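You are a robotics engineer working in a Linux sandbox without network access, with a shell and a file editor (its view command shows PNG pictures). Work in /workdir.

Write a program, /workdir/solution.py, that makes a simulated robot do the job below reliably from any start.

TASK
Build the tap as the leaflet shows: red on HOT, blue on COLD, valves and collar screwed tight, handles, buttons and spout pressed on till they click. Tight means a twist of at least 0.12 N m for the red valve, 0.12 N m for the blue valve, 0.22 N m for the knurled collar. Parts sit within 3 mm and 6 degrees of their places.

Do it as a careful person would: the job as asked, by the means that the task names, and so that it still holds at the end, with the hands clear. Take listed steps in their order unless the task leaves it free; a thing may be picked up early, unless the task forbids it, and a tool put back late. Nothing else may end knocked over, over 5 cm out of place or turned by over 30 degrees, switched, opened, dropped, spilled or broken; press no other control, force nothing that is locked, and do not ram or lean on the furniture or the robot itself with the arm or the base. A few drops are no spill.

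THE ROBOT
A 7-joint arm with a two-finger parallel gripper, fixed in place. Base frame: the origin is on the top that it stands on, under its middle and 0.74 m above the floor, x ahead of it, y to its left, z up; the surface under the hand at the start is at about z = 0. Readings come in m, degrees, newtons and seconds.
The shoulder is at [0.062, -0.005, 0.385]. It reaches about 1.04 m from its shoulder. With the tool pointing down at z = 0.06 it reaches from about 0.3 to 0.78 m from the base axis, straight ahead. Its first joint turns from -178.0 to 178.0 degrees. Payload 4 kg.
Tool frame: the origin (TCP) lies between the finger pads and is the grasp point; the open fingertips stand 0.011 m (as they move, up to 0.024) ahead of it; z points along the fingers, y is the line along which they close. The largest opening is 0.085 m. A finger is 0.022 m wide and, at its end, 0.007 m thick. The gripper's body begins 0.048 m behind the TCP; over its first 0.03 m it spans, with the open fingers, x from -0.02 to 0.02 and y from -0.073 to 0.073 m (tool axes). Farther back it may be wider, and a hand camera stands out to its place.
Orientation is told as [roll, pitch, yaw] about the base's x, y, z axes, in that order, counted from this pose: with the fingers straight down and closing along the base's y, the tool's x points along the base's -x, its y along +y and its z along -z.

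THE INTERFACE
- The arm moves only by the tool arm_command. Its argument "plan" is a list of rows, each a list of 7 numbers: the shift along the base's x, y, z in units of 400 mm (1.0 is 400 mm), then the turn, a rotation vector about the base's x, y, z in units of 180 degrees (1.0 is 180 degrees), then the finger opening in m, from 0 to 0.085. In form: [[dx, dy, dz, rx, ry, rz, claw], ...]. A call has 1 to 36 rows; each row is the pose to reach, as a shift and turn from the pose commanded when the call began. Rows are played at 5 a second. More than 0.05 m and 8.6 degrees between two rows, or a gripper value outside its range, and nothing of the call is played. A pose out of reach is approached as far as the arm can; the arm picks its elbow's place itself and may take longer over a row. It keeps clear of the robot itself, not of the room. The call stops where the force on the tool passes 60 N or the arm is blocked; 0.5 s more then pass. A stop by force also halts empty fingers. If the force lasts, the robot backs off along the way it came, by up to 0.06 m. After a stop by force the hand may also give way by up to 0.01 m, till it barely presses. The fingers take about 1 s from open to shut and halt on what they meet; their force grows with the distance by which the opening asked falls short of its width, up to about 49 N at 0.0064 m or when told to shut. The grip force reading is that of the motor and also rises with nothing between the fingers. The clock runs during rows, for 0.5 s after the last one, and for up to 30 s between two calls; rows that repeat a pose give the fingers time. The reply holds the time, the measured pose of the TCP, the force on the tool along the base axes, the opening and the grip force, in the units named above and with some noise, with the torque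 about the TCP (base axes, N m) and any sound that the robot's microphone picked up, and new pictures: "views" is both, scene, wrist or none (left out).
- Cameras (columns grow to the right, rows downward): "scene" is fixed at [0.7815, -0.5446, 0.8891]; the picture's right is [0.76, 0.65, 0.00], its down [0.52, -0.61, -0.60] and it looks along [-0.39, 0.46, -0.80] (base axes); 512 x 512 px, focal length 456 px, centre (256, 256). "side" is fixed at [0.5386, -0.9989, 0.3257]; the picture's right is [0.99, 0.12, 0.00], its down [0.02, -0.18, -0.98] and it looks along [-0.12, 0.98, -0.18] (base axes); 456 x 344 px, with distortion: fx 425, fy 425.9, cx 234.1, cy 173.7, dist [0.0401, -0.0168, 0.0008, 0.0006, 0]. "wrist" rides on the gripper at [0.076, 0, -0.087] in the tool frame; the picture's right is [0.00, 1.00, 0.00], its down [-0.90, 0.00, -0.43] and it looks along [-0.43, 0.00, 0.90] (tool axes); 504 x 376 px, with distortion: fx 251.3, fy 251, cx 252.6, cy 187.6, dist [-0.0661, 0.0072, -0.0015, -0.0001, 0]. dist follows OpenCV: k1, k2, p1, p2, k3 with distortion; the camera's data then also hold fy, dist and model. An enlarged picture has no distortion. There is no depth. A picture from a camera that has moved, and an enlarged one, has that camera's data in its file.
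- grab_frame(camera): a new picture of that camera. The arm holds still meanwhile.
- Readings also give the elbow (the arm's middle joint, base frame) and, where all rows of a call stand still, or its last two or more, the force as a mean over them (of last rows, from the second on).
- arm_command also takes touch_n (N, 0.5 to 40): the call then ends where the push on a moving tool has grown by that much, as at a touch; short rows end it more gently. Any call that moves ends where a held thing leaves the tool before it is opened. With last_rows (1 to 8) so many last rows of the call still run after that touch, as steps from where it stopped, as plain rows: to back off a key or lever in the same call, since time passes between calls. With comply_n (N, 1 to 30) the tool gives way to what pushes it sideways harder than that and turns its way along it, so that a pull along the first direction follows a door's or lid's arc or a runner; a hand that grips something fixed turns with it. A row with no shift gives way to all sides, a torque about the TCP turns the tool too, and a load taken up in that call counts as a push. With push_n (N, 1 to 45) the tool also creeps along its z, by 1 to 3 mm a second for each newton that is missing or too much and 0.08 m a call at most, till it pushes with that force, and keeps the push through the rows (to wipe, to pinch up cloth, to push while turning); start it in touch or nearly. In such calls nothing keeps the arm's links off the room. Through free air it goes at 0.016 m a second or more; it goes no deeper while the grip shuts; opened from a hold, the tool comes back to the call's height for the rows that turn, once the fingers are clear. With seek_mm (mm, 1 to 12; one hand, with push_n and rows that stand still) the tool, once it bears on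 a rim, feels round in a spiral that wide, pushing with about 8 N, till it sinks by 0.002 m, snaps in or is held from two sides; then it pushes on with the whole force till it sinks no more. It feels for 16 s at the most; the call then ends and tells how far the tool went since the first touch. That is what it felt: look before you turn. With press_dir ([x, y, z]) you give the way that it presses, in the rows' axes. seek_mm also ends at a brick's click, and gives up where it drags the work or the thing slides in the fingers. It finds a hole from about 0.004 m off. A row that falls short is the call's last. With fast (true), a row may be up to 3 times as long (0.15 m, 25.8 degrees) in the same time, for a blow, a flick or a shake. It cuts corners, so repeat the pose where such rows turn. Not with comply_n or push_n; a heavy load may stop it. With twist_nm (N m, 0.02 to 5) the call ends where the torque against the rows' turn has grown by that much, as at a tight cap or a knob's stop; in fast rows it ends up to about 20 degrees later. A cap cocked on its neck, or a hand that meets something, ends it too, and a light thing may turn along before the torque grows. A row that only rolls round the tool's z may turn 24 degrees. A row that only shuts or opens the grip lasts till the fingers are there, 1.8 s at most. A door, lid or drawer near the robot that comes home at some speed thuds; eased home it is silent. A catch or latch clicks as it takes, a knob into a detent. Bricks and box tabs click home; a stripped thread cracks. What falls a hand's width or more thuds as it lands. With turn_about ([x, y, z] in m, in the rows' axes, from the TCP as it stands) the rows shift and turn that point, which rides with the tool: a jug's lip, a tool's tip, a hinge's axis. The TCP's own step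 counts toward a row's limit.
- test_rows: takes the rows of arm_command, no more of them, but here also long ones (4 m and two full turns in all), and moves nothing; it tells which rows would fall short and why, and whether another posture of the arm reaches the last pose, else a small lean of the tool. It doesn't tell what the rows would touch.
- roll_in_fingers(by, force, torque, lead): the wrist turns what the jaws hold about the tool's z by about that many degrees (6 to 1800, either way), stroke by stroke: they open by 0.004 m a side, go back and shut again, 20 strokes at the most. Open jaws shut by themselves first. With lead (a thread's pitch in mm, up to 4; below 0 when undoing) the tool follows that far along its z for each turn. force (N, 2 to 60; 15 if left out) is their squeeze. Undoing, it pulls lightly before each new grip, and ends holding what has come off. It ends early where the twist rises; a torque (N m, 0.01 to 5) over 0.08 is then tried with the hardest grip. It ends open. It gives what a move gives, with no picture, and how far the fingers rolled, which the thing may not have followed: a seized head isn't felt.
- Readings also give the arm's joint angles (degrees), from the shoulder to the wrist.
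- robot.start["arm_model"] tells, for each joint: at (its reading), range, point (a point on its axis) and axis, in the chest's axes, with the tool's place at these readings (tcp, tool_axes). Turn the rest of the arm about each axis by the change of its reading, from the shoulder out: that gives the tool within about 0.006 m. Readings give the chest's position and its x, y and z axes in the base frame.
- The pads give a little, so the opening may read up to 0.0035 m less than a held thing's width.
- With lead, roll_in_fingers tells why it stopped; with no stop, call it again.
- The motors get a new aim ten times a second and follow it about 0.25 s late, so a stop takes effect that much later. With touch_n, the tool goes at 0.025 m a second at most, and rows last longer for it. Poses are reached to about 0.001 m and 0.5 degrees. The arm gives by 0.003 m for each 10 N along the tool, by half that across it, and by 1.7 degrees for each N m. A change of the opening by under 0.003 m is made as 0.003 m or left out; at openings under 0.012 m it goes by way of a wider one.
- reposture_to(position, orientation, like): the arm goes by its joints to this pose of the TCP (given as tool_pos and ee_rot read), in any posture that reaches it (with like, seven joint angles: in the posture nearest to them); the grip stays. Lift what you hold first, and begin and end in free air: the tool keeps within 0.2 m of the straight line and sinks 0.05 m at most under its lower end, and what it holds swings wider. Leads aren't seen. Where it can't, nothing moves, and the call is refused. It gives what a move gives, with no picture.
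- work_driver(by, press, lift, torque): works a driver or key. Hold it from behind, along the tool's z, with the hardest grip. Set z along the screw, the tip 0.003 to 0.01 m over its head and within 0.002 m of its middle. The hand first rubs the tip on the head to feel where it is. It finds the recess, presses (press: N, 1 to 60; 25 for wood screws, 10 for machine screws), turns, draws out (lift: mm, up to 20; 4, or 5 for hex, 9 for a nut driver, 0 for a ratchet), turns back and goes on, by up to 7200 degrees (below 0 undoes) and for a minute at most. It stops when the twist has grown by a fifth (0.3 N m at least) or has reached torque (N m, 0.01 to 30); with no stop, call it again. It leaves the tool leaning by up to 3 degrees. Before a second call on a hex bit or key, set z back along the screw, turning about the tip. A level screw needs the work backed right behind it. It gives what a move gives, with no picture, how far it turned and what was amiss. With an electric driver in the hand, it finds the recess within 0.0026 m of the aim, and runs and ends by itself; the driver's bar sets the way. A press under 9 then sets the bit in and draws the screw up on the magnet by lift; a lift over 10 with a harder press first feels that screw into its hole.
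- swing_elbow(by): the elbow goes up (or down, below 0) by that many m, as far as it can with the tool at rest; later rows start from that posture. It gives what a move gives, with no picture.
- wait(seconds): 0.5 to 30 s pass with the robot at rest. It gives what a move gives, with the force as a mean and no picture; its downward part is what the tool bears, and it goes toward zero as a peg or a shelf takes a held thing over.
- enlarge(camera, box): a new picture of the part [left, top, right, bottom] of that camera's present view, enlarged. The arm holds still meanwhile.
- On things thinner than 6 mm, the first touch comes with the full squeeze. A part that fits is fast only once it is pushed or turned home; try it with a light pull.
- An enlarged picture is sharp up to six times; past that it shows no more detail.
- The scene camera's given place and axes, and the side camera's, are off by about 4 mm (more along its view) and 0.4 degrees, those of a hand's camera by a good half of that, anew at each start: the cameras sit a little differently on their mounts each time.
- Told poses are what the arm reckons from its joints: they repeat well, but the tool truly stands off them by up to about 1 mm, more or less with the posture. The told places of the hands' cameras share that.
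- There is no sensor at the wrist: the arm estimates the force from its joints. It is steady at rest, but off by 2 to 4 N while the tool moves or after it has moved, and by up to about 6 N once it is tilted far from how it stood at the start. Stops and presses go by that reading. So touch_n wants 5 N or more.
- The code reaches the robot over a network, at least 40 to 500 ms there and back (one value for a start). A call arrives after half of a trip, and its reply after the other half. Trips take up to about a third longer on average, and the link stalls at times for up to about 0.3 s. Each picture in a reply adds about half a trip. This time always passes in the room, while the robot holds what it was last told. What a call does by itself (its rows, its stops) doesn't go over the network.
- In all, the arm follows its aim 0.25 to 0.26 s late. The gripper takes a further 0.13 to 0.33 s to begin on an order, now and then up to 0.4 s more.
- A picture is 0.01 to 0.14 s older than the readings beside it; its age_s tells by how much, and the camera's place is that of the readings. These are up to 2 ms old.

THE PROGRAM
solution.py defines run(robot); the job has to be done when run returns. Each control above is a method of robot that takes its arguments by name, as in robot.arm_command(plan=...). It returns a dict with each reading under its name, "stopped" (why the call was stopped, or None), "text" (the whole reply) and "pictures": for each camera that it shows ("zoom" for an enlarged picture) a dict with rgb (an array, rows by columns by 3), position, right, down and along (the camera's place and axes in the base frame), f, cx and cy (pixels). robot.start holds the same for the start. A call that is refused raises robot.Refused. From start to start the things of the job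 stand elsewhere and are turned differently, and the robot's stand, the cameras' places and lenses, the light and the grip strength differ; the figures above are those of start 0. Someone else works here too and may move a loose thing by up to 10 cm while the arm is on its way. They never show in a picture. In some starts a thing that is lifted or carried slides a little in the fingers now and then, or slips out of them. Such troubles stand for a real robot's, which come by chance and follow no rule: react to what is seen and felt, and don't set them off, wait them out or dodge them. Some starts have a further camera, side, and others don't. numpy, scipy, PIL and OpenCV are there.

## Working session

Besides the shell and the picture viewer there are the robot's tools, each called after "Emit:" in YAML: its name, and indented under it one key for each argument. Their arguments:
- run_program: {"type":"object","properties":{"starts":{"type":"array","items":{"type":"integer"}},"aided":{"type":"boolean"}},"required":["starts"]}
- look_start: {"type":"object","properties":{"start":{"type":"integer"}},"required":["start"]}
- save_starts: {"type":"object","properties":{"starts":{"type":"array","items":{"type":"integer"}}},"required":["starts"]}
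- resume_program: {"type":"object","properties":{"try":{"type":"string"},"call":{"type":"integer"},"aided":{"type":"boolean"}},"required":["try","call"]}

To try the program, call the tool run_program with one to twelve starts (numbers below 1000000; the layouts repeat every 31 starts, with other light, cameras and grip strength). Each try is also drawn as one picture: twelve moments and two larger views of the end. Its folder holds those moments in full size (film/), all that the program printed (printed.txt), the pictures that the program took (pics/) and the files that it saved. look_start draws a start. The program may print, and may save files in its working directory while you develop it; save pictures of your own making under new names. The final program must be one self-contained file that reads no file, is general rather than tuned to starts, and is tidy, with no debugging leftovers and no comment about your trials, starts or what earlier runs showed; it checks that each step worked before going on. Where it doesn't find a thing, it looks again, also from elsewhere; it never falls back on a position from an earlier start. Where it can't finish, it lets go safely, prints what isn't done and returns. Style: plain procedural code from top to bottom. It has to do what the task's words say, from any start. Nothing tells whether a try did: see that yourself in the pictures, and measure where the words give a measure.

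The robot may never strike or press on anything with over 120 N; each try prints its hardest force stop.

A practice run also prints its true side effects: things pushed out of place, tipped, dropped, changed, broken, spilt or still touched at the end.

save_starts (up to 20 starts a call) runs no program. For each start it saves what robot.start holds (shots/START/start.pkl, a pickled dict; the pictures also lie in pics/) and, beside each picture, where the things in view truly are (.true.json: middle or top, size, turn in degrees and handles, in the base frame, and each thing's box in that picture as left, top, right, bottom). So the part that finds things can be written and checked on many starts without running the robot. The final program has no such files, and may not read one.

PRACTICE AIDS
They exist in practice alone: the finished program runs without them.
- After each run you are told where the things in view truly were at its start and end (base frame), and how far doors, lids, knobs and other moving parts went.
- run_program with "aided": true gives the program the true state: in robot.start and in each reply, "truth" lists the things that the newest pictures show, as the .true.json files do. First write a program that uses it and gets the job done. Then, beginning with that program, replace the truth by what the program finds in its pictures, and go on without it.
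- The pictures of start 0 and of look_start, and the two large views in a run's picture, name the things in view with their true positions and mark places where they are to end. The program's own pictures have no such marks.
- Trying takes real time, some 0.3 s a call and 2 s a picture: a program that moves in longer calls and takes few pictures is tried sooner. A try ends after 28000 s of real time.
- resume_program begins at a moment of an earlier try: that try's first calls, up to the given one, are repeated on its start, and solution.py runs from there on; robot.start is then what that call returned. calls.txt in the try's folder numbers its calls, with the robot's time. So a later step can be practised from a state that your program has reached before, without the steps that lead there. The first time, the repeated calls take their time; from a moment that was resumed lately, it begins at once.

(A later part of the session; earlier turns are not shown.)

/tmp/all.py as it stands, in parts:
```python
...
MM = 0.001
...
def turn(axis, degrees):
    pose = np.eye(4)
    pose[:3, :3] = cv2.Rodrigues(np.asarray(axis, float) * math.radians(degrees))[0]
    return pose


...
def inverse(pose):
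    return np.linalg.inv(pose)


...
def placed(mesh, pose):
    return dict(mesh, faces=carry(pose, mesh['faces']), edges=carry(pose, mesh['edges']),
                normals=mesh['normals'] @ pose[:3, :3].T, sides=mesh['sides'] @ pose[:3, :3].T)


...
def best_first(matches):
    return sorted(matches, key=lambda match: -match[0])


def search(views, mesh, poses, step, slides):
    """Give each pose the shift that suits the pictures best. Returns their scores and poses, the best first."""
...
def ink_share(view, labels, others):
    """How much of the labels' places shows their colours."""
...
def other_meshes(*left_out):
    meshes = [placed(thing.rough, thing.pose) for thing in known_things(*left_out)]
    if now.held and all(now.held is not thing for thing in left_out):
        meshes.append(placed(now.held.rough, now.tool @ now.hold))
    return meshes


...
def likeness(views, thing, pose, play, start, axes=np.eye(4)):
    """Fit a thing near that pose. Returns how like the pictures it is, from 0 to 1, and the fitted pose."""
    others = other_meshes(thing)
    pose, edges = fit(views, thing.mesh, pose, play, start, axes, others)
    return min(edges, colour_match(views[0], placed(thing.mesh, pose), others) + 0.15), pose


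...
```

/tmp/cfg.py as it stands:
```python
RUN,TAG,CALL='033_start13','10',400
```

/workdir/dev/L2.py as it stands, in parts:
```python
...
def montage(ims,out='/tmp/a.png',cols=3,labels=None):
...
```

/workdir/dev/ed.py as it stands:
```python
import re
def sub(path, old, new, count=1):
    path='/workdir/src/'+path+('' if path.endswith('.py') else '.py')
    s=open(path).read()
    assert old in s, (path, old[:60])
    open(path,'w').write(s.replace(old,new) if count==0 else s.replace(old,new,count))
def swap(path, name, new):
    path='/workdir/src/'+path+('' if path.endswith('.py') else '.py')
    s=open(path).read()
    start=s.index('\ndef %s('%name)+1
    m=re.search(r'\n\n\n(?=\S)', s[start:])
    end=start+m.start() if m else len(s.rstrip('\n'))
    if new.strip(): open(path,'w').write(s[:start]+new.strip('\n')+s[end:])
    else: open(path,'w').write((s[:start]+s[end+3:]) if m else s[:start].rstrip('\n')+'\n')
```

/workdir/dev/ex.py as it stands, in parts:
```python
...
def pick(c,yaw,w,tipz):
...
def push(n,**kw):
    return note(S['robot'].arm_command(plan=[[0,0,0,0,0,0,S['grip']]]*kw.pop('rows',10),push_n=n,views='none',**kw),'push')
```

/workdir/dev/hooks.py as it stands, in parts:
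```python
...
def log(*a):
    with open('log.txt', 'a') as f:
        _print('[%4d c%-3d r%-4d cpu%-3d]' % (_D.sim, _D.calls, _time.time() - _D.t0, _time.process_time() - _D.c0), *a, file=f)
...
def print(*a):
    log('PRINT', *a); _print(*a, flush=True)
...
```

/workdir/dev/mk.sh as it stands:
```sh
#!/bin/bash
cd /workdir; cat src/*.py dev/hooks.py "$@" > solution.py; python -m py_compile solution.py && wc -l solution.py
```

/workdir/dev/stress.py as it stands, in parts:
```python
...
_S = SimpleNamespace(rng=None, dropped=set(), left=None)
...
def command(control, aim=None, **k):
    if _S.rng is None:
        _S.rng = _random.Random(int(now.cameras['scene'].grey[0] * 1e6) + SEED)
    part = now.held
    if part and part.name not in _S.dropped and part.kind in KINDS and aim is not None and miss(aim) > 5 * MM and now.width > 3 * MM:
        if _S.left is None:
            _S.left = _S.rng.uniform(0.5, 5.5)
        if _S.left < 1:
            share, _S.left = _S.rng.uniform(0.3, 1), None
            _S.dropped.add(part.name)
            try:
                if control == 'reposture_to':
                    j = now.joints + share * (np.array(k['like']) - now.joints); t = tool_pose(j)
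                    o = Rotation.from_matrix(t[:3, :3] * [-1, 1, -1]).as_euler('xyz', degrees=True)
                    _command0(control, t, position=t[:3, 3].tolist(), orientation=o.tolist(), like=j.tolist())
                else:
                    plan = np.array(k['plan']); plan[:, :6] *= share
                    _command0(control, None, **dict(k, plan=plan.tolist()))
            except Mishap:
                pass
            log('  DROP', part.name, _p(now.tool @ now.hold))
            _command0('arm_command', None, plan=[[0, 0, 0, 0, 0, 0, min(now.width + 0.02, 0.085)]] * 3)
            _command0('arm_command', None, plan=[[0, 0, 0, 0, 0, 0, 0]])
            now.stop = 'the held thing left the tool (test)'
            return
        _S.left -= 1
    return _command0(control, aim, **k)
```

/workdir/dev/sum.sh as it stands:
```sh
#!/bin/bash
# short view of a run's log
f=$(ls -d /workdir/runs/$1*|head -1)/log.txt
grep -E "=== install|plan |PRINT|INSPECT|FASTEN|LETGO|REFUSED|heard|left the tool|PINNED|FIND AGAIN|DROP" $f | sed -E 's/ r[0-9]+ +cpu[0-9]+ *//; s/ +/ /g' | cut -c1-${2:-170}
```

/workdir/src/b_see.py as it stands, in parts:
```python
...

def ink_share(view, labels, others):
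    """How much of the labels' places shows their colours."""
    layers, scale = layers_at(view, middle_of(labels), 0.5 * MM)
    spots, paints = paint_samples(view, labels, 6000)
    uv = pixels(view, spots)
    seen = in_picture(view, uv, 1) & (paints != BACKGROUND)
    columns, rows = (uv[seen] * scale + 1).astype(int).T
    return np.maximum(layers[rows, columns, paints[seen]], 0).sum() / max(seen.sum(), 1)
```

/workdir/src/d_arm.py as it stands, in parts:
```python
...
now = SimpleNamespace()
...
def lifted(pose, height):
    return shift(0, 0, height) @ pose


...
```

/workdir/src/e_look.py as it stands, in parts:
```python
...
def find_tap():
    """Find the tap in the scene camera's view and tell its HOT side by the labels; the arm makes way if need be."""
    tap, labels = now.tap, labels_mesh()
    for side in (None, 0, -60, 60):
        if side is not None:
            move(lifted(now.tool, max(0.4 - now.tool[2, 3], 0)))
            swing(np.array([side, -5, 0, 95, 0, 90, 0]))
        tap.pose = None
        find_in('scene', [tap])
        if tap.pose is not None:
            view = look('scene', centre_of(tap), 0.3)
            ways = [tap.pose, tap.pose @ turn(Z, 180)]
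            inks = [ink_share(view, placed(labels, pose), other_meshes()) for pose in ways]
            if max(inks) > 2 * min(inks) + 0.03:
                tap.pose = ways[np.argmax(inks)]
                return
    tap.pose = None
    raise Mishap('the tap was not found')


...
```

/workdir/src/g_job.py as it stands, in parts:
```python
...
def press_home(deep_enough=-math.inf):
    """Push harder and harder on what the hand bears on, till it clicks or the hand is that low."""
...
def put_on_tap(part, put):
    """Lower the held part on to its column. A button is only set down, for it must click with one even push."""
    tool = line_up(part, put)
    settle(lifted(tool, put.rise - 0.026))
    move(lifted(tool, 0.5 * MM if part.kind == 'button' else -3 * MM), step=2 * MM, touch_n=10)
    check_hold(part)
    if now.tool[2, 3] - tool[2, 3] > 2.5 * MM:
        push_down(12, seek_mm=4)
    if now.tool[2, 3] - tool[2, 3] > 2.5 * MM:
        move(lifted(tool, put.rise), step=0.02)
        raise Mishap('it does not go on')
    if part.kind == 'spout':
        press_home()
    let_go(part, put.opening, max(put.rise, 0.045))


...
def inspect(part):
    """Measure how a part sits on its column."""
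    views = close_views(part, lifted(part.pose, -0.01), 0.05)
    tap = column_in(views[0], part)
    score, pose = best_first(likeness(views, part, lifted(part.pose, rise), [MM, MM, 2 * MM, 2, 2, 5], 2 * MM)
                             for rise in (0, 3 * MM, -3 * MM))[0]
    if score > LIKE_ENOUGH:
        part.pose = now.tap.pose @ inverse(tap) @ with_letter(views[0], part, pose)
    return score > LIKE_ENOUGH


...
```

```bash
cd /workdir && cat > /tmp/r.py <<'E'
import glob,re,collections
for f in sorted(glob.glob('/workdir/runs/03[278]*/log.txt')):
    out=collections.defaultdict(list); last=[]; pick=collections.defaultdict(list)
    L=open(f).read().split('\n'); started=False
    for i,l in enumerate(L):
        started|='=== install' in l
        m=re.search(r'like \w+ (.*?) ([\d.]+) \(',l)
        if m: last.append(float(m[2]))
        if m and started and '. arm_c' in L[i+1]+L[i+2] and 'INSPECT' not in L[i+1]+L[i+2] and 'PINNED' not in L[i+1]+L[i+2] and 'like' not in L[i+1]+L[i+2]:
            pick[[k for k in 'valve shroud handle button liner collar spout'.split() if k in m[1]][0]].append(float(m[2]))
        m=re.search(r'INSPECT (.*?) \(',l)
        if m: out[[k for k in 'valve shroud handle button liner collar spout'.split() if k in m[1]][0]].append(max(last[-3:]))
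    print(f.split('/')[-2].ljust(12),' '.join('%s %.2f-%.2f'%(k[:3],min(v),max(v)) for k,v in out.items()),'| pick',' '.join('%s %.2f'%(k[:3],min(v)) for k,v in pick.items()))
E
python /tmp/r.py
python - <<'E'
exec(open('/workdir/dev/L2.py').read())
montage([np.array(Image.open('/workdir/runs/038_start39/fit_%03d.jpg'%n)) for n in (78,82,86,88,96,77)])
E
```

```text
032_start10  val 0.76-0.84 shr 0.67-0.68 | pick val 0.81 shr 0.06
032_start11   | pick 
032_start4   val 0.77-0.80 shr 0.75-0.77 han 0.80-0.81 but 0.88-0.92 lin 0.62-0.77 col 0.74-0.76 spo 0.95-0.96 | pick val 0.73 shr 0.73 han 0.76 but 0.83 lin 0.84 col 0.71 spo 0.83
032_start9   val 0.44-0.82 shr 0.66-0.72 han 0.76-0.79 but 0.89-0.91 lin 0.74-0.80 col 0.73-0.73 spo 0.74-0.94 | pick val 0.09 shr 0.74 han 0.71 but 0.87 lin 0.79 col 0.73 spo 0.87
037_start10  val 0.79-0.84 shr 0.64-0.70 han 0.73-0.74 but 0.84-0.94 lin 0.76-0.82 col 0.67-0.71 spo 0.82-0.84 | pick val 0.81 shr 0.77 han 0.75 but 0.84 lin 0.80 col 0.76 spo 0.84
037_start14  val 0.75-0.81 shr 0.65-0.69 han 0.68-0.69 but 0.76-0.92 lin 0.77-0.83 col 0.73-0.79 spo 0.78-0.79 | pick val 0.71 shr 0.74 han 0.67 but 0.82 lin 0.77 col 0.72 spo 0.83
037_start15  val 0.80-0.84 shr 0.69-0.69 han 0.80-0.82 but 0.85-0.94 lin 0.75-0.82 col 0.69-0.73 spo 0.78-0.79 | pick val 0.79 shr 0.78 han 0.78 but 0.89 lin 0.82 col 0.81 spo 0.86
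038_start31  val 0.80-0.85 shr 0.63-0.66 han 0.75-0.78 but 0.84-0.88 lin 0.73-0.79 col 0.67-0.78 spo 0.77-0.78 | pick val 0.78 shr 0.79 han 0.74 but 0.83 lin 0.78 col 0.79 spo 0.85
038_start32  val 0.79-0.83 shr 0.67-0.70 han 0.75-0.80 but 0.87-0.91 lin 0.74-0.80 col 0.69-0.74 spo 0.79-0.80 | pick val 0.78 shr 0.77 han 0.74 but 0.02 lin 0.81 col 0.77 spo 0.30
038_start33  val 0.76-0.84 shr 0.67-0.72 han 0.76-0.81 but 0.93-0.96 lin 0.70-0.79 col 0.67-0.72 spo 0.81-0.82 | pick val 0.81 shr 0.75 han 0.76 but 0.86 lin 0.74 col 0.70 spo 0.84
038_start34  val 0.76-0.82 | pick val 0.78 shr 0.79
038_start35  val 0.80-0.84 shr 0.69-0.72 han 0.74-0.83 but 0.78-0.93 lin 0.76-0.83 col 0.75-0.77 spo 0.80-0.81 | pick val 0.04 shr 0.74 han 0.77 but 0.82 lin 0.86 col 0.72 spo 0.89
038_start36  val 0.78-0.82 shr 0.67-0.71 han 0.78-0.81 but 0.79-0.89 lin 0.74-0.81 col 0.69-0.76 spo 0.81-0.82 | pick val 0.71 shr 0.00 han 0.77 but 0.82 lin 0.83 col 0.75 spo 0.17
038_start37  val 0.78-0.82 shr 0.64-0.67 han 0.71-0.75 but 0.77-0.93 lin 0.74-0.80 col 0.72-0.75 spo 0.81-0.81 | pick val 0.77 shr 0.74 han 0.72 but 0.84 lin 0.69 col 0.75 spo 0.78
038_start38  val 0.74-0.83 shr 0.66-0.68 han 0.70-0.73 but 0.81-0.85 lin 0.77-0.81 col 0.73-0.77 spo 0.79-0.79 | pick val 0.77 shr 0.74 han 0.70 but 0.82 lin 0.82 col 0.83 spo 0.82
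038_start39  val 0.41-0.78 shr 0.58-0.62 han 0.70-0.74 but 0.82-0.91 lin 0.65-0.75 col 0.65-0.70 spo 0.81-0.83 | pick val 0.71 shr 0.72 han 0.68 but 0.85 lin 0.80 col 0.69 spo 0.85
038_start40  val 0.78-0.79 shr 0.65-0.68 han 0.76-0.80 but 0.87-0.90 lin 0.68-0.77 col 0.72-0.72 spo 0.81-0.81 | pick val 0.77 shr 0.76 han 0.71 but 0.86 lin 0.75 col 0.74 spo 0.91
038_start41  val 0.75-0.81 shr 0.55-0.68 han 0.62-0.63 but 0.66-0.94 lin 0.73-0.78 col 0.63-0.67 spo 0.82-0.82 | pick val 0.74 shr 0.70 han 0.73 but 0.76 lin 0.75 col 0.76 spo 0.83
038_start42  val 0.76-0.83 shr 0.60-0.68 han 0.77-0.78 but 0.82-0.90 lin 0.65-0.73 col 0.67-0.70 spo 0.80-0.82 | pick val 0.06 shr 0.75 han 0.40 but 0.83 lin 0.72 col 0.76 spo 0.87
```

View /tmp/a.png

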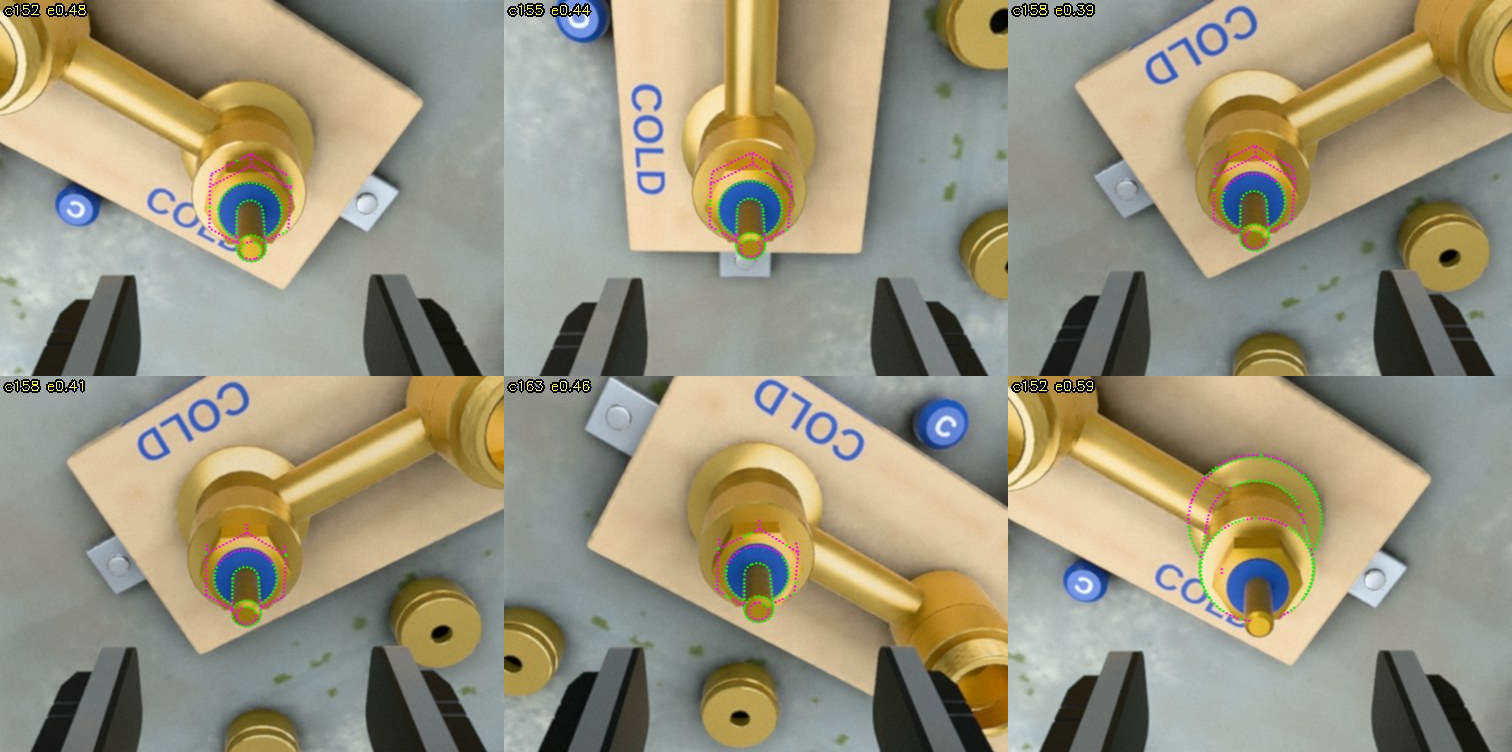

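```bash
cd /workdir && grep -E "roll_|TRUE (red|blue) valve|FASTEN" runs/038_start39/log.txt | sed -E 's/ r[0-9]+ +cpu[0-9]+ *//; s/ +/ /g; s/F \[.*\] J \[[^]]*\]//' | cut -c1-420 | sed -n '8,60p'
```

```text
[ 236 c106] . roll_ 0 (-89.5 1.2 97.6 | yaw 13.8 tilt 0.5) w41.8  {'by': 720, 'force': 30, 'torque': 0.35, 'lead': 1.5} >> fingers rolled: 720.0 | strokes: 5
[ 280 c107] . roll_ 0 (-88.9 1.3 95.5 | yaw 44.1 tilt 0.7) w41.0  {'by': 720, 'force': 30, 'torque': 0.35, 'lead': 1.5} >> fingers rolled: 360.0 | strokes: 4 | stopped: the twist at the wrist rose to the torque asked for
[ 293 c108] . roll_ 0 (-89.1 1.0 95.4 | yaw 43.6 tilt 0.6) w36.0  {'by': 90, 'force': 30, 'torque': 0.35, 'lead': 1.5} >> fingers rolled: 1.0 | strokes: 2 | stopped: the twist at the wrist rose to the torque asked for
[ 294 c109] FASTEN red valve on HOT True (-89.8 -0.1 49.2 | yaw -75.3 tilt 0.3)
[ 296 c111] TRUE red valve [-88.6 1.7 78.8] yaw 284 tilt 0
[ 307 c117] TRUE blue valve [ -81.3 -206.2 12.7] yaw 17 tilt 90
[ 330 c128] TRUE blue valve [ 87.4 -4.1 127.9] yaw 301 tilt 2
[ 332 c131] TRUE blue valve [ 89.6 -0.6 128.9] yaw 301 tilt 0
[ 332 c132] TRUE blue valve [ 89.6 -0.6 127.9] yaw 301 tilt 0
[ 347 c141] TRUE blue valve [91. -0.6 83.9] yaw 301 tilt 0
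[ 413 c146] . roll_ 0 (91.0 -1.3 100.3 | yaw 63.4 tilt 0.2) w36.0  {'by': 720, 'force': 30, 'torque': 0.35, 'lead': 1.5} >> fingers rolled: 720.0 | strokes: 6
[ 455 c147] . roll_ 0 (90.6 -1.5 98.4 | yaw 120.3 tilt 1.1) w36.0  {'by': 720, 'force': 30, 'torque': 0.35, 'lead': 1.5} >> fingers rolled: 348.0 | strokes: 5 | stopped: the twist at the wrist rose to the torque asked for
[ 468 c148] . roll_ 0 (90.6 -1.4 98.3 | yaw 120.7 tilt 0.9) w36.0  {'by': 90, 'force': 30, 'torque': 0.35, 'lead': 1.5} >> fingers rolled: 0.0 | strokes: 2 | stopped: the twist at the wrist rose to the torque asked for
[ 469 c149] FASTEN blue valve on COLD True (90.4 0.7 52.0 | yaw -29.7 tilt 0.4)
[ 471 c151] TRUE blue valve [91. -0.6 78.9] yaw 302 tilt 0
[ 506 c167] . roll_ 0 (90.1 0.0 95.5 | yaw -59.0 tilt 0.1) w36.0  {'by': 720, 'force': 30, 'torque': 0.35, 'lead': 1.5} >> fingers rolled: 0.0 | strokes: 2 | stopped: the twist at the wrist rose to the torque asked for
[ 519 c168] . roll_ 0 (90.1 0.0 95.5 | yaw -59.1 tilt 0.3) w36.0  {'by': 90, 'force': 30, 'torque': 0.35, 'lead': 1.5} >> fingers rolled: 1.0 | strokes: 2 | stopped: the twist at the wrist rose to the torque asked for
[ 520 c169] FASTEN blue valve on COLD True (89.4 1.0 49.2 | yaw -32.0 tilt 0.5)
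[ 550 c191] FASTEN shroud on HOT True (-90.8 0.2 69.2 | yaw 149.4 tilt 0.5)
[ 625 c233] FASTEN shroud on COLD True (89.8 -0.4 69.5 | yaw -60.5 tilt 2.3)
[ 674 c260] FASTEN red handle on HOT True (-89.7 -0.2 94.2 | yaw 90.3 tilt 1.1)
[ 720 c288] FASTEN blue handle on COLD True (90.5 0.3 94.5 | yaw 90.5 tilt 0.4)
[ 759 c316] FASTEN red button on HOT True (-90.1 0.2 110.7 | yaw -179.6 tilt 0.2)
[ 813 c344] FASTEN blue button on COLD True (89.8 0.6 111.2 | yaw 1.9 tilt 0.2)
[ 868 c376] FASTEN liner True (-0.2 0.9 60.7 | yaw 120.3 tilt 0.9)
[ 963 c402] . roll_ 0 (0.8 0.0 105.0 | yaw 89.3 tilt 0.7) w64.1  {'by': 720, 'force': 30, 'torque': 0.45, 'lead': 1.5} >> fingers rolled: 720.0 | strokes: 6
[1006 c403] . roll_ 0 (0.9 0.2 103.0 | yaw 96.4 tilt 1.0) w64.1  {'by': 720, 'force': 30, 'torque': 0.45, 'lead': 1.5} >> fingers rolled: 333.0 | strokes: 5 | stopped: the twist at the wrist rose to the torque asked for
[1021 c404] . roll_ 0 (1.1 -0.1 102.5 | yaw 73.1 tilt 1.1) w64.1  {'by': 90, 'force': 30, 'torque': 0.45, 'lead': 1.5} >> fingers rolled: 21.0 | strokes: 2 | stopped: the twist at the wrist rose to the torque asked for
[1022 c405] FASTEN collar True (-0.2 1.0 70.7 | yaw 133.7 tilt 0.4)
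[1075 c441] FASTEN spout True (-0.8 -0.4 49.6 | yaw 0.6 tilt 1.2)
```

```bash
cd /workdir && python - <<'E'
exec(open('dev/ed.py').read())
sub('g_job',"""    score, pose = best_first(likeness(views, part, lifted(part.pose, rise), [MM, MM, 2 * MM, 2, 2, 5], 2 * MM)
                             for rise in (0, 3 * MM, -3 * MM))[0]
""","""    spins = range(0, 60, 15) if part.kind == 'valve' else [0]
    guesses = [lifted(part.pose, rise) @ turn(Z, spin) for spin in spins for rise in (0, 3 * MM, -3 * MM)]
    score, pose = best_first(likeness(views, part, guess, [MM, MM, 2 * MM, 2, 2, 5], 2 * MM) for guess in guesses)[0]
""")
sub('g_job',"""    if part.kind == 'spout':
        press_home()
""","""    if part.kind == 'spout':
        press_home()
        now.hold = inverse(now.tool) @ lifted(put.target, part.home - part.landing)
""")
sub('g_job',"""A button is only set down, for it must click with one even push.\"\"\"""","""A button is only set down, for it must click with one even push.

    The spout is pressed home at once, in the grip, which may slide down it meanwhile.
    \"\"\"""")
sub('b_see',"def ink_share(view, labels, others):","def ink_share(view, labels):")
sub('e_look',"ink_share(view, placed(labels, pose), other_meshes())","ink_share(view, placed(labels, pose))")
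E
awk 'length>120 {print FILENAME": "FNR": "length}' src/*.py | wc -l; python -m pyflakes --version 2>&1 | head -1; grep -n "def put_on_tap" -A22 src/g_job.py
```

```text
18
python3.13: No module named pyflakes
187:def put_on_tap(part, put):
188-    """Lower the held part on to its column. A button is only set down, for it must click with one even push.
189-
190-    The spout is pressed home at once, in the grip, which may slide down it meanwhile.
191-    """
192-    tool = line_up(part, put)
193-    settle(lifted(tool, put.rise - 0.026))
194-    move(lifted(tool, 0.5 * MM if part.kind == 'button' else -3 * MM), step=2 * MM, touch_n=10)
195-    check_hold(part)
196-    if now.tool[2, 3] - tool[2, 3] > 2.5 * MM:
197-        push_down(12, seek_mm=4)
198-    if now.tool[2, 3] - tool[2, 3] > 2.5 * MM:
199-        move(lifted(tool, put.rise), step=0.02)
200-        raise Mishap('it does not go on')
201-    if part.kind == 'spout':
202-        press_home()
203-        now.hold = inverse(now.tool) @ lifted(put.target, part.home - part.landing)
204-    let_go(part, put.opening, max(put.rise, 0.045))
205-
206-
207-def deliver(part):
208-    """Take the held part to the tap or, where this grip will not do, to the table."""
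209-    check_hold(part)
```

```bash
cd /workdir && python - <<'E'
s=open('dev/stress.py').read()
s=s.replace("""+ SEED)
""","""+ SEED)
        _S.dropped = {p.name for p in now.parts if _S.rng.random() > SHARE[p.kind]}
""")
s=s.replace(" and part.kind in KINDS","")
open('dev/stress.py','w').write(s)
E
echo "SEED=1; SHARE=dict(valve=.2,shroud=.25,handle=.4,button=.5,liner=.7,collar=.7,spout=.8)" > /tmp/cfg.py; dev/mk.sh /tmp/cfg.py dev/stress.py
```

```text
1969 solution.py
```

Emit:
run_program:
  starts: [34,43,44,45,46,62,63,64]
  aided: true

```text
start 34: the program ran to its end; ended at 2237 s after 752 calls; force stops 0; side effects: none; picture: runs/040_start34/film.png
truly, at the start (base frame, m): valve shroud middle [0.65, 0.143, 0.01], turned -94.0 degrees; valve shroud middle [0.93, 0.114, 0.01], turned -148.0 degrees; white spout liner middle [0.524, 0.276, 0.016], turned 42.0 degrees; red valve middle [0.613, -0.178, 0.012], turned 103.0 degrees; red cross handle middle [0.593, 0.334, 0.011], turned 58.0 degrees; red index button middle [0.682, 0.333, 0.008], turned 125.0 degrees; blue valve middle [0.377, 0.077, 0.012], turned -35.0 degrees; blue cross handle middle [0.464, 0.222, 0.011], turned 8.0 degrees; blue index button middle [0.729, 0.253, 0.008], turned -79.0 degrees; knurled collar middle [0.638, 0.396, 0.012], turned -142.0 degrees; swan neck spout middle [0.349, -0.066, 0.081], turned 45.0 degrees; leaflet middle [0.29, 0.314, 0.133], turned 44.0 degrees
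truly, at the end (base frame, m): valve shroud middle [0.587, 0.177, 0.08], turned -89.0 degrees; valve shroud middle [0.46, 0.049, 0.08], turned -30.0 degrees; white spout liner middle [0.524, 0.276, 0.016], turned 42.0 degrees; red valve middle [0.46, 0.049, 0.078], turned -150.0 degrees; red cross handle middle [0.46, 0.049, 0.104], turned 45.0 degrees; red index button middle [0.612, 0.025, 0.008], turned 109.0 degrees; blue valve middle [0.587, 0.177, 0.078], turned 1.0 degrees; blue cross handle middle [0.587, 0.177, 0.104], turned -45.0 degrees; blue index button middle [0.729, 0.253, 0.008], turned -79.0 degrees; knurled collar middle [0.638, 0.396, 0.012], turned -142.0 degrees; swan neck spout middle [0.349, -0.066, 0.081], turned 45.0 degrees
shroud on HOT: the held thing left the tool (test)
shroud on HOT: it slipped out of the fingers
red button on HOT: the held thing left the tool (test)
red button on HOT: it slipped out of the fingers
Not done: red button on HOT, blue button on COLD, liner, collar, spout
real 5290

start 43: the program ran to its end; ended at 1596 s after 510 calls; force stops 0; side effects: none; picture: runs/040_start43/film.png
truly, at the start (base frame, m): valve shroud middle [0.595, 0.32, 0.01], turned -88.0 degrees; valve shroud middle [0.808, -0.028, 0.01], turned 50.0 degrees; white spout liner middle [0.542, 0.142, 0.016], turned -149.0 degrees; red valve middle [0.408, 0.163, 0.012], turned 43.0 degrees; red cross handle middle [0.756, 0.109, 0.011], turned 4.0 degrees; red index button middle [0.407, -0.043, 0.008], turned 101.0 degrees; blue valve middle [0.415, 0.336, 0.012], turned 103.0 degrees; blue cross handle middle [0.679, 0.312, 0.011], turned 37.0 degrees; blue index button middle [0.862, 0.156, 0.008],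 turned 32.0 degrees; knurled collar middle [0.653, 0.013, 0.012], turned -176.0 degrees; swan neck spout middle [0.35, 0.207, 0.081], turned 0.0 degrees; leaflet middle [0.677, 0.482, 0.133], turned -3.0 degrees
truly, at the end (base frame, m): valve shroud middle [0.51, 0.21, 0.08], turned -117.0 degrees; valve shroud middle [0.691, 0.21, 0.08], turned 53.0 degrees; white spout liner middle [0.542, 0.142, 0.016], turned -149.0 degrees; red valve middle [0.51, 0.21, 0.078], turned 45.0 degrees; red cross handle middle [0.51, 0.21, 0.104], turned 0.0 degrees; red index button middle [0.372, 0.217, 0.009], turned 174.0 degrees; blue valve middle [0.69, 0.21, 0.078], turned -76.0 degrees; blue cross handle middle [0.69, 0.21, 0.104], turned 90.0 degrees; blue index button middle [0.862, 0.156, 0.008], turned 32.0 degrees; knurled collar middle [0.653, 0.013, 0.012], turned -176.0 degrees; swan neck spout middle [0.363, 0.207, 0.08], turned 11.0 degrees; leaflet middle [0.677, 0.482, 0.133], turned -3.0 degrees
red valve on HOT: it is not where it was
red valve on HOT: the held thing left the tool (test)
red valve on HOT: it slipped out of the fingers
blue valve on COLD: the held thing left the tool (test)
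blue valve on COLD: it slipped out of the fingers
shroud on HOT: the held thing left the tool (test)
shroud on HOT: it slipped out of the fingers
shroud on COLD: stopped in row 3: the held thing left the tool; the commanded pose is now the measured one
shroud on COLD: it slipped out of the fingers
blue handle on COLD: it is not where it was
red button on HOT: the held thing left the tool (test)
red button on HOT: it slipped out of the fingers
red button on HOT: there is no room to grip it
red button on HOT: there is no room to grip it
red button on HOT: there is no room to grip it
red button on HOT: there is no room to grip it
red button on HOT: there is no room to grip it
red button on HOT: there is no room to grip it
red button on HOT: there is no room to grip it
red button on HOT: there is no room to grip it
red button on HOT: there is no room to grip it
Not done: red button on HOT, blue button on COLD, liner, collar, spout
real 2575

start 44: the program ran to its end; ended at 2692 s after 1092 calls; force stops 0; side effects: none; picture: runs/040_start44/film.png
truly, at the start (base frame, m): valve shroud middle [0.627, -0.128, 0.01], turned -35.0 degrees; valve shroud middle [0.581, -0.422, 0.01], turned -42.0 degrees; white spout liner middle [0.581, 0.074, 0.016], turned 176.0 degrees; red valve middle [0.61, -0.213, 0.012], turned 145.0 degrees; red cross handle middle [0.358, 0.002, 0.011], turned -78.0 degrees; red index button middle [0.662, -0.298, 0.008], turned -170.0 degrees; blue valve middle [0.761, -0.249, 0.012], turned -170.0 degrees; blue cross handle middle [0.258, -0.271, 0.011], turned 44.0 degrees; blue index button middle [0.276, -0.116, 0.008], turned 83.0 degrees; knurled collar middle [0.444, -0.147, 0.012], turned -15.0 degrees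; swan neck spout middle [0.738, -0.465, 0.081], turned 135.0 degrees
truly, at the end (base frame, m): valve shroud middle [0.622, -0.354, 0.08], turned -67.0 degrees; valve shroud middle [0.495, -0.226, 0.08], turned 30.0 degrees; white spout liner middle [0.452, -0.283, 0.016], turned -134.0 degrees; red valve middle [0.622, -0.354, 0.078], turned 70.0 degrees; red cross handle middle [0.622, -0.354, 0.104], turned -46.0 degrees; red index button middle [0.622, -0.354, 0.118], turned -44.0 degrees; blue valve middle [0.495, -0.226, 0.078], turned -178.0 degrees; blue cross handle middle [0.495, -0.226, 0.104], turned 45.0 degrees; blue index button middle [0.495, -0.226, 0.118], turned 131.0 degrees; knurled collar middle [0.444, -0.147, 0.012], turned -15.0 degrees; swan neck spout middle [0.738, -0.465, 0.081], turned 135.0 degrees
shroud on COLD: stopped in row 3: the held thing left the tool; the commanded pose is now the measured one
shroud on COLD: it slipped out of the fingers
shroud on COLD: it was not found
shroud on COLD: it was not found
shroud on COLD: it was not found
shroud on COLD: it was not found
shroud on COLD: it was not found
liner: the held thing left the tool (test)
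liner: it slipped out of the fingers
liner: the place is out of reach
liner: the place is out of reach
liner: the place is out of reach
liner: the place is out of reach
liner: the place is out of reach
liner: the place is out of reach
liner: the place is out of reach
liner: the place is out of reach
liner: the place is out of reach
Not done: liner, collar, spout
real 3793

start 45: the program ran to its end; ended at 2152 s after 769 calls; force stops 0; side effects: none; picture: runs/040_start45/film.png
truly, at the start (base frame, m): valve shroud middle [0.491, 0.255, 0.01], turned -89.0 degrees; valve shroud middle [0.765, 0.165, 0.01], turned 166.0 degrees; white spout liner middle [0.388, 0.221, 0.016], turned 1.0 degrees; red valve middle [0.264, 0.1, 0.012], turned -17.0 degrees; red cross handle middle [0.645, 0.333, 0.011], turned -13.0 degrees; red index button middle [0.835, 0.207, 0.008], turned 10.0 degrees; blue valve middle [0.567, 0.115, 0.012], turned -180.0 degrees; blue cross handle middle [0.718, 0.399, 0.011], turned 94.0 degrees; blue index button middle [0.604, 0.508, 0.008], turned 30.0 degrees; knurled collar middle [0.734, 0.264, 0.012], turned -92.0 degrees; swan neck spout middle [0.313, -0.03, 0.081], turned 45.0 degrees; leaflet middle [0.318, 0.373, 0.133], turned 42.0 degrees
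truly, at the end (base frame, m): valve shroud middle [0.552, 0.213, 0.08], turned -78.0 degrees; valve shroud middle [0.425, 0.085, 0.08], turned 98.0 degrees; white spout liner middle [0.388, 0.221, 0.016], turned 1.0 degrees; red valve middle [0.424, 0.085, 0.078], turned -45.0 degrees; red cross handle middle [0.424, 0.085, 0.104], turned -45.0 degrees; red index button middle [0.576, 0.06, 0.008], turned -28.0 degrees; blue valve middle [0.551, 0.212, 0.078], turned -137.0 degrees; blue cross handle middle [0.551, 0.212, 0.104], turned 45.0 degrees; blue index button middle [0.604, 0.508, 0.008], turned 30.0 degrees; knurled collar middle [0.734, 0.264, 0.012], turned -92.0 degrees; swan neck spout middle [0.313, -0.03, 0.081], turned 45.0 degrees; leaflet middle [0.318, 0.373, 0.133], turned 42.0 degrees
red handle on HOT: the held thing left the tool (test)
red handle on HOT: it slipped out of the fingers
red button on HOT: the held thing left the tool (test)
red button on HOT: it slipped out of the fingers
Not done: red button on HOT, blue button on COLD, liner, collar, spout
real 5242

start 46: the program ran to its end; ended at 6178 s after 2347 calls; force stops 0; side effects: mixer hot button on the floor; picture: runs/040_start46/film.png
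truly, at the start (base frame, m): valve shroud middle [0.833, 0.337, 0.01], turned -155.0 degrees; valve shroud middle [0.397, 0.044, 0.01], turned -61.0 degrees; white spout liner middle [0.767, 0.193, 0.016], turned -38.0 degrees; red valve middle [0.407, 0.246, 0.013], turned -79.0 degrees; red cross handle middle [0.457, 0.342, 0.011], turned -141.0 degrees; red index button middle [0.67, 0.312, 0.008], turned 53.0 degrees; blue valve middle [0.623, 0.19, 0.012], turned -15.0 degrees; blue cross handle middle [0.55, 0.444, 0.011], turned 162.0 degrees; blue index button middle [0.679, 0.09, 0.008], turned 137.0 degrees; knurled collar middle [0.525, 0.126, 0.012], turned 178.0 degrees; swan neck spout middle [0.313, 0.04, 0.081], turned 45.0 degrees
truly, at the end (base frame, m): valve shroud middle [0.425, 0.155, 0.08], turned 171.0 degrees; valve shroud middle [0.552, 0.283, 0.08], turned -62.0 degrees; white spout liner middle [0.767, 0.193, 0.016], turned -38.0 degrees; red valve middle [0.424, 0.156, 0.078], turned 179.0 degrees; red cross handle middle [0.424, 0.156, 0.104], turned -135.0 degrees; red index button middle [0.019, -0.439, -0.731], turned 151.0 degrees; blue valve middle [0.552, 0.283, 0.078], turned 77.0 degrees; blue cross handle middle [0.552, 0.283, 0.104], turned 135.0 degrees; blue index button middle [0.679, 0.09, 0.008], turned 137.0 degrees; knurled collar middle [0.525, 0.126, 0.012], turned 178.0 degrees; swan neck spout middle [0.313, 0.04, 0.081], turned 45.0 degrees; leaflet middle [0.296, 0.464, 0.133], turned 33.0 degrees
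shroud on COLD: the held thing left the tool (test)
shroud on COLD: it slipped out of the fingers
shroud on COLD: it was not found
shroud on COLD: it was not found
red handle on HOT: the held thing left the tool (test)
red handle on HOT: it slipped out of the fingers
red button on HOT: the held thing left the tool (test)
red button on HOT: it slipped out of the fingers
red button on HOT: it was not found
red button on HOT: it was not found
red button on HOT: it was not found
red button on HOT: it was not found
red button on HOT: there is no room to grip it
red button on HOT: it was not found
red button on HOT: it was not found
red button on HOT: it was not found
red button on HOT: there is no room to grip it
red button on HOT: it was not found
red button on HOT: there is no room to grip it
red button on HOT: it was not found
Not done: red button on HOT, blue button on COLD, liner, collar, spout
real 6803

start 62: the program ran to its end; ended at 2327 s after 749 calls; force stops 0; side effects: none; picture: runs/040_start62/film.png
truly, at the start (base frame, m): valve shroud middle [0.418, -0.153, 0.01], turned -159.0 degrees; valve shroud middle [0.288, -0.113, 0.01], turned -117.0 degrees; white spout liner middle [0.334, -0.201, 0.016], turned -24.0 degrees; red valve middle [0.366, 0.033, 0.012], turned -64.0 degrees; red cross handle middle [0.722, -0.199, 0.011], turned 116.0 degrees; red index button middle [0.493, 0.077, 0.008], turned -177.0 degrees; blue valve middle [0.319, 0.221, 0.012], turned 71.0 degrees; blue cross handle middle [0.528, -0.276, 0.011], turned 23.0 degrees; blue index button middle [0.61, -0.218, 0.008], turned -176.0 degrees; knurled collar middle [0.63, -0.271, 0.012], turned -135.0 degrees; swan neck spout middle [0.323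, 0.111, 0.081], turned -45.0 degrees; leaflet middle [0.738, 0.111, 0.133], turned -33.0 degrees
truly, at the end (base frame, m): valve shroud middle [0.439, 0.0, 0.08], turned -148.0 degrees; valve shroud middle [0.566, -0.128, 0.08], turned -71.0 degrees; white spout liner middle [0.441, -0.153, 0.016], turned 27.0 degrees; red valve middle [0.438, 0.0, 0.078], turned -15.0 degrees; red cross handle middle [0.438, 0.0, 0.104], turned 135.0 degrees; red index button middle [0.438, 0.0, 0.118], turned 134.0 degrees; blue valve middle [0.566, -0.127, 0.078], turned -180.0 degrees; blue cross handle middle [0.566, -0.127, 0.104], turned 45.0 degrees; blue index button middle [0.566, -0.127, 0.118], turned -47.0 degrees; knurled collar middle [0.63, -0.271, 0.012], turned -135.0 degrees; swan neck spout middle [0.323, 0.111, 0.081], turned -45.0 degrees; leaflet middle [0.738, 0.111, 0.133], turned -33.0 degrees
blue valve on COLD: the fingers did not close on it
blue valve on COLD: it is not where it was
red handle on HOT: the held thing left the tool (test)
red handle on HOT: it slipped out of the fingers
blue handle on COLD: the held thing left the tool (test)
blue handle on COLD: it slipped out of the fingers
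liner: the held thing left the tool (test)
liner: it slipped out of the fingers
Not done: liner, collar, spout
real 3885

start 63: the program ran to its end; ended at 1401 s after 565 calls; force stops 0; side effects: none; picture: runs/040_start63/film.png
truly, at the start (base frame, m): valve shroud middle [0.612, 0.256, 0.01], turned 6.0 degrees; valve shroud middle [0.255, 0.379, 0.01], turned -46.0 degrees; white spout liner middle [0.728, 0.17, 0.016], turned -52.0 degrees; red valve middle [0.399, 0.375, 0.013], turned -76.0 degrees; red cross handle middle [0.554, 0.387, 0.011], turned -115.0 degrees; red index button middle [0.297, 0.241, 0.008], turned 153.0 degrees; blue valve middle [0.485, 0.23, 0.012], turned -89.0 degrees; blue cross handle middle [0.568, 0.174, 0.011], turned -105.0 degrees; blue index button middle [0.595, 0.092, 0.008], turned 26.0 degrees; knurled collar middle [0.366, 0.191, 0.012], turned -8.0 degrees; swan neck spout middle [0.15, 0.307, 0.081], turned 0.0 degrees; leaflet middle [0.465, 0.588, 0.133], turned 2.0 degrees
truly, at the end (base frame, m): valve shroud middle [0.31, 0.31, 0.08], turned 35.0 degrees; valve shroud middle [0.49, 0.311, 0.08], turned -47.0 degrees; white spout liner middle [0.4, 0.31, 0.076], turned -119.0 degrees; red valve middle [0.31, 0.31, 0.078], turned -165.0 degrees; red cross handle middle [0.31, 0.31, 0.104], turned -90.0 degrees; red index button middle [0.31, 0.31, 0.118], turned 180.0 degrees; blue valve middle [0.49, 0.31, 0.078], turned 161.0 degrees; blue cross handle middle [0.49, 0.31, 0.104], turned -90.0 degrees; blue index button middle [0.49, 0.31, 0.118], turned 2.0 degrees; knurled collar middle [0.4, 0.31, 0.083], turned -26.0 degrees; swan neck spout middle [0.4, 0.26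, 0.131], turned 0.0 degrees; leaflet middle [0.465, 0.588, 0.133], turned 2.0 degrees
blue handle on COLD: stopped in row 3: the held thing left the tool; the commanded pose is now the measured one
blue handle on COLD: it slipped out of the fingers
liner: the held thing left the tool (test)
liner: it slipped out of the fingers
spout: the held thing left the tool (test)
spout: it slipped out of the fingers
spout: there is no room to grip it
spout: there is no room to grip it
The tap is built.
real 2468

start 64: the program ran to its end; ended at 2668 s after 905 calls; force stops 0; side effects: none; picture: runs/040_start64/film.png
truly, at the start (base frame, m): valve shroud middle [0.7, 0.107, 0.01], turned 97.0 degrees; valve shroud middle [0.498, -0.183, 0.01], turned -170.0 degrees; white spout liner middle [0.386, 0.066, 0.016], turned -62.0 degrees; red valve middle [0.543, -0.238, 0.012], turned -87.0 degrees; red cross handle middle [0.74, 0.192, 0.011], turned -132.0 degrees; red index button middle [0.609, 0.249, 0.008], turned -55.0 degrees; blue valve middle [0.526, -0.017, 0.012], turned -66.0 degrees; blue cross handle middle [0.797, 0.028, 0.011], turned 121.0 degrees; blue index button middle [0.567, -0.088, 0.008], turned -7.0 degrees; knurled collar middle [0.707, 0.303, 0.012], turned 105.0 degrees; swan neck spout middle [0.278, -0.137, 0.081], turned 45.0 degrees
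truly, at the end (base frame, m): valve shroud middle [0.39, -0.021, 0.08], turned 154.0 degrees; valve shroud middle [0.517, 0.106, 0.08], turned -120.0 degrees; white spout liner middle [0.525, -0.04, 0.016], turned 129.0 degrees; red valve middle [0.389, -0.021, 0.078], turned -14.0 degrees; red cross handle middle [0.389, -0.021, 0.104], turned -45.0 degrees; red index button middle [0.389, -0.021, 0.118], turned 45.0 degrees; blue valve middle [0.516, 0.106, 0.078], turned -15.0 degrees; blue cross handle middle [0.516, 0.106, 0.104], turned 135.0 degrees; blue index button middle [0.516, 0.106, 0.118], turned 47.0 degrees; knurled collar middle [0.707, 0.303, 0.012], turned 105.0 degrees; swan neck spout middle [0.278, -0.137, 0.081], turned 45.0 degrees; leaflet middle [0.316, 0.24, 0.133], turned 45.0 degrees
blue valve on COLD: stopped in row 3: the held thing left the tool; the commanded pose is now the measured one
blue valve on COLD: it slipped out of the fingers
red handle on HOT: the held thing left the tool (test)
red handle on HOT: it slipped out of the fingers
blue handle on COLD: the held thing left the tool (test)
blue handle on COLD: it slipped out of the fingers
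liner: the held thing left the tool (test)
liner: it slipped out of the fingers
liner: the place is out of reach
liner: the place is out of reach
liner: the place is out of reach
Not done: liner, collar, spout
real 4224
```

```bash
cd /workdir; for s in 34 45; do echo "### $s"; dev/sum.sh 040_start$s 210 | awk '/DROP red button/{f=1} f' | head -16; done; for s in 62 64; do echo "### $s"; dev/sum.sh 040_start$s 210 | awk '/DROP liner/{f=1} f' | head -16; done
```

```text
### 34
[ 732 c289] DROP red button on HOT (219.0 6.0 117.6 | yaw -117.1 tilt 4.1)
[ 734 c290] . arm_c 3 (218.2 9.8 148.7 | yaw 71.3 tilt 14.4) w38.5 F [-0.1 0.8 -0.1] J [30 61 0 56 17 62 79] >> heard: thud
[ 736 c291] PRINT red button on HOT: the held thing left the tool (test)
[ 736 c291] PRINT red button on HOT: it slipped out of the fingers
[ 740 c293] FIND AGAIN red button on HOT
[ 756 c301] PINNED red button on HOT (array([248.6, 12.8, 7.5]), '(248.6 12.8 15.5 | yaw -41.9 tilt 179.7)') TRUE red index button [248.3 13.9 8.4] yaw -208 tilt 180
[ 756 c301] plan red button on HOT tool (248.5 12.8 26.7 | yaw 63.1 tilt 0.2) camup -0.00 width 0.019 open 0.035 J [25. 73. 0. 38. 0. 68. 83.] detour
[ 808 c313] LETGO red button on HOT (-0.2 -124.4 15.9 | yaw -101.8 tilt 179.5)
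[ 824 c322] PINNED red button on HOT (array([ -0.6, -125.3, 7.4]), '(-0.6 -125.3 15.4 | yaw -48.4 tilt 179.9)') TRUE red index button [ 0.5 -124. 8.4] yaw 86 tilt 180
[ 824 c322] plan red button on HOT tool (-0.6 -125.3 26.5 | yaw 41.6 tilt 0.1) camup -0.00 width 0.019 open 0.035 J [ 2. 55. 0. 84. 0. 41. 84.] detour
[ 870 c333] LETGO red button on HOT (0.1 -125.0 15.7 | yaw -48.4 tilt 179.9)
[ 889 c342] PINNED red button on HOT (array([ 0.3, -125.4, 7.7]), '(0.3 -125.4 15.7 | yaw -42.1 tilt 179.7)') TRUE red index button [ 0.5 -124. 8.4] yaw 70 tilt 180
[ 889 c342] plan red button on HOT tool (0.3 -125.3 26.9 | yaw 47.9 tilt 0.2) camup -0.00 width 0.019 open 0.035 J [ 2. 55. 0. 84. -0. 41. 91.] detour
[ 935 c353] LETGO red button on HOT (0.5 -125.0 16.2 | yaw -42.0 tilt 179.6)
[ 953 c362] PINNED red button on HOT (array([ 0.8, -125.1, 7.7]), '(0.8 -125.2 15.7 | yaw -44.7 tilt 179.5)') TRUE red index button [ 1.2 -123.3 8.4] yaw 67 tilt 180
[ 953 c362] plan red button on HOT tool (0.8 -125.1 26.8 | yaw 45.3 tilt 0.1) camup -0.00 width 0.019 open 0.035 J [ 3. 55. 0. 83. 0. 41. 88.] detour
### 45
[ 717 c301] DROP red button on HOT (209.4 -169.3 90.5 | yaw -21.2 tilt 3.1)
[ 720 c303] PRINT red button on HOT: the held thing left the tool (test)
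[ 720 c303] PRINT red button on HOT: it slipped out of the fingers
[ 724 c305] FIND AGAIN red button on HOT
[ 742 c314] PINNED red button on HOT (array([ 223.9, -269.2, 8.9]), '(223.9 -269.2 16.9 | yaw -47.8 tilt 179.9)') TRUE red index button [ 224.3 -269.1 9.1] yaw 35 tilt 180
[ 742 c314] plan red button on HOT tool (218.0 -257.7 26.9 | yaw 117.1 tilt 45.0) camup -0.71 width 0.019 open 0.035 J [19. 68. 0. 74. 90. 25. 62.] detour
[ 764 c320] plan red button on HOT tool (222.7 -265.4 28.0 | yaw 105.5 tilt 15.0) camup -0.26 width 0.019 open 0.035 J [ 12. 80. 0. 25. 11. 65. 134.] detour
[ 819 c335] LETGO red button on HOT (0.0 -124.9 15.5 | yaw -119.5 tilt 179.3)
[ 835 c344] PINNED red button on HOT (array([ 0.3, -124.7, 7.6]), '(0.3 -124.8 15.6 | yaw -43.4 tilt 179.4)') TRUE red index button [ 1.1 -125.3 9.4] yaw -37 tilt 180
[ 835 c344] plan red button on HOT tool (0.4 -124.7 26.7 | yaw 46.6 tilt 0.1) camup 0.00 width 0.019 open 0.035 J [ 7. 52. 0. 91. -0. 36. 84.] detour
[ 880 c355] LETGO red button on HOT (-0.3 -125.3 16.0 | yaw -43.5 tilt 179.4)
[ 897 c364] PINNED red button on HOT (array([ 0.1, -125.3, 7.5]), '(0.0 -125.3 15.4 | yaw -38.2 tilt 179.3)') TRUE red index button [ 0.4 -126. 9.4] yaw -39 tilt 180
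[ 897 c364] plan red button on HOT tool (0.1 -125.2 26.6 | yaw 51.8 tilt 0.1) camup -0.00 width 0.019 open 0.035 J [ 7. 52. 0. 92. 0. 36. 90.] detour
[ 942 c376] LETGO red button on HOT (-0.4 -125.2 16.1 | yaw -38.3 tilt 179.4)
[ 960 c385] PINNED red button on HOT (array([ -0.2, -125.3, 7.6]), '(-0.3 -125.4 15.6 | yaw -38.7 tilt 179.2)') TRUE red index button [ 0.4 -126. 9.4] yaw -36 tilt 180
[ 960 c385] plan red button on HOT tool (-0.3 -125.2 26.7 | yaw 51.3 tilt 0.2) camup -0.00 width 0.019 open 0.035 J [ 7. 52. 0. 92. 0. 36. 89.] detour
### 62
[ 969 c410] DROP liner (-21.6 -215.3 71.2 | yaw 46.4 tilt 0.4)
[ 972 c412] PRINT liner: the held thing left the tool (test)
[ 972 c412] PRINT liner: it slipped out of the fingers
[ 976 c414] FIND AGAIN liner
[ 996 c422] PINNED liner (array([ 32.4, -267.6, 14.9]), '(32.5 -267.5 30.5 | yaw 39.3 tilt 179.3)') TRUE white spout liner [ 32.1 -267.9 16.5] yaw 76 tilt 180
[ 996 c422] plan liner NO GRIP
[1056 c436] PINNED liner (array([ 32. , -217.8, 14.9]), '(32.1 -217.7 30.5 | yaw 39.0 tilt 179.5)') TRUE white spout liner [ 32. -218.4 16.5] yaw 76 tilt 180
[1056 c436] plan liner NO GRIP
[1114 c450] PINNED liner (array([ 34. , -171.6, 15.1]), '(34.1 -171.4 30.7 | yaw 47.5 tilt 179.5)') TRUE white spout liner [ 34. -172.5 16.5] yaw 77 tilt 180
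[1114 c450] plan liner NO GRIP
[1173 c464] PINNED liner (array([ 34.8, -170.9, 14.6]), '(34.9 -170.7 30.2 | yaw -135.3 tilt 179.3)') TRUE white spout liner [ 35.4 -171.1 16.5] yaw 78 tilt 180
[1173 c464] plan liner NO GRIP
[1232 c479] PINNED liner (array([ 16.7, -125.6, 15.3]), '(16.7 -125.5 30.9 | yaw 47.5 tilt 179.5)') TRUE white spout liner [ 35.4 -171.1 16.5] yaw 78 tilt 180
[1232 c479] plan liner NO GRIP
[1291 c493] PINNED liner (array([ -20.5, -111.4, 15.1]), '(-20.5 -111.2 30.7 | yaw 51.0 tilt 179.4)') TRUE white spout liner [ -19.9 -111.8 16.5] yaw 76 tilt 180
[1291 c493] plan liner NO GRIP
### 64
[ 956 c409] DROP liner (-32.1 61.6 86.3 | yaw -57.7 tilt 0.7)
[ 959 c411] PRINT liner: the held thing left the tool (test)
[ 959 c411] PRINT liner: it slipped out of the fingers
[ 963 c413] FIND AGAIN liner
[ 980 c422] PINNED liner None TRUE white spout liner [-33.1 106.2 16.2] yaw 110 tilt 180
[1010 c434] PINNED liner (array([-32.2, 107.6, 15.1]), '(-32.2 107.5 30.7 | yaw -47.4 tilt 179.4)') TRUE white spout liner [-33.1 106.2 16.2] yaw 110 tilt 180
[1010 c434] plan liner NO GRIP
[1057 c449] PINNED liner None TRUE white spout liner [ 48.3 33.6 135.2] yaw 82 tilt 160
[1064 c450] FIND AGAIN liner
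[1083 c460] PINNED liner None TRUE white spout liner [-396.2 227.8 136.2] yaw -170 tilt 145
[1109 c469] PINNED liner None TRUE white spout liner [-120.8 -195.9 135.3] yaw 45 tilt 160
[1134 c482] PINNED liner None TRUE white spout liner [121.8 56.4 134.2] yaw -101 tilt 160
[1145 c483] . repos 0 (-101.6 -146.1 159.4 | yaw -62.5 tilt 0.2) w85.0 F [-0.4 -0.6 1.3] J [-17 37 0 106 0 37 0] >> heard: thud
[1153 c488] PINNED liner None TRUE white spout liner [-52.2 105.5 16.2] yaw 108 tilt 180
[1178 c498] PINNED liner None TRUE white spout liner [-52.2 105.5 16.2] yaw 108 tilt 180
[1178 c498] PRINT liner: the place is out of reach
```

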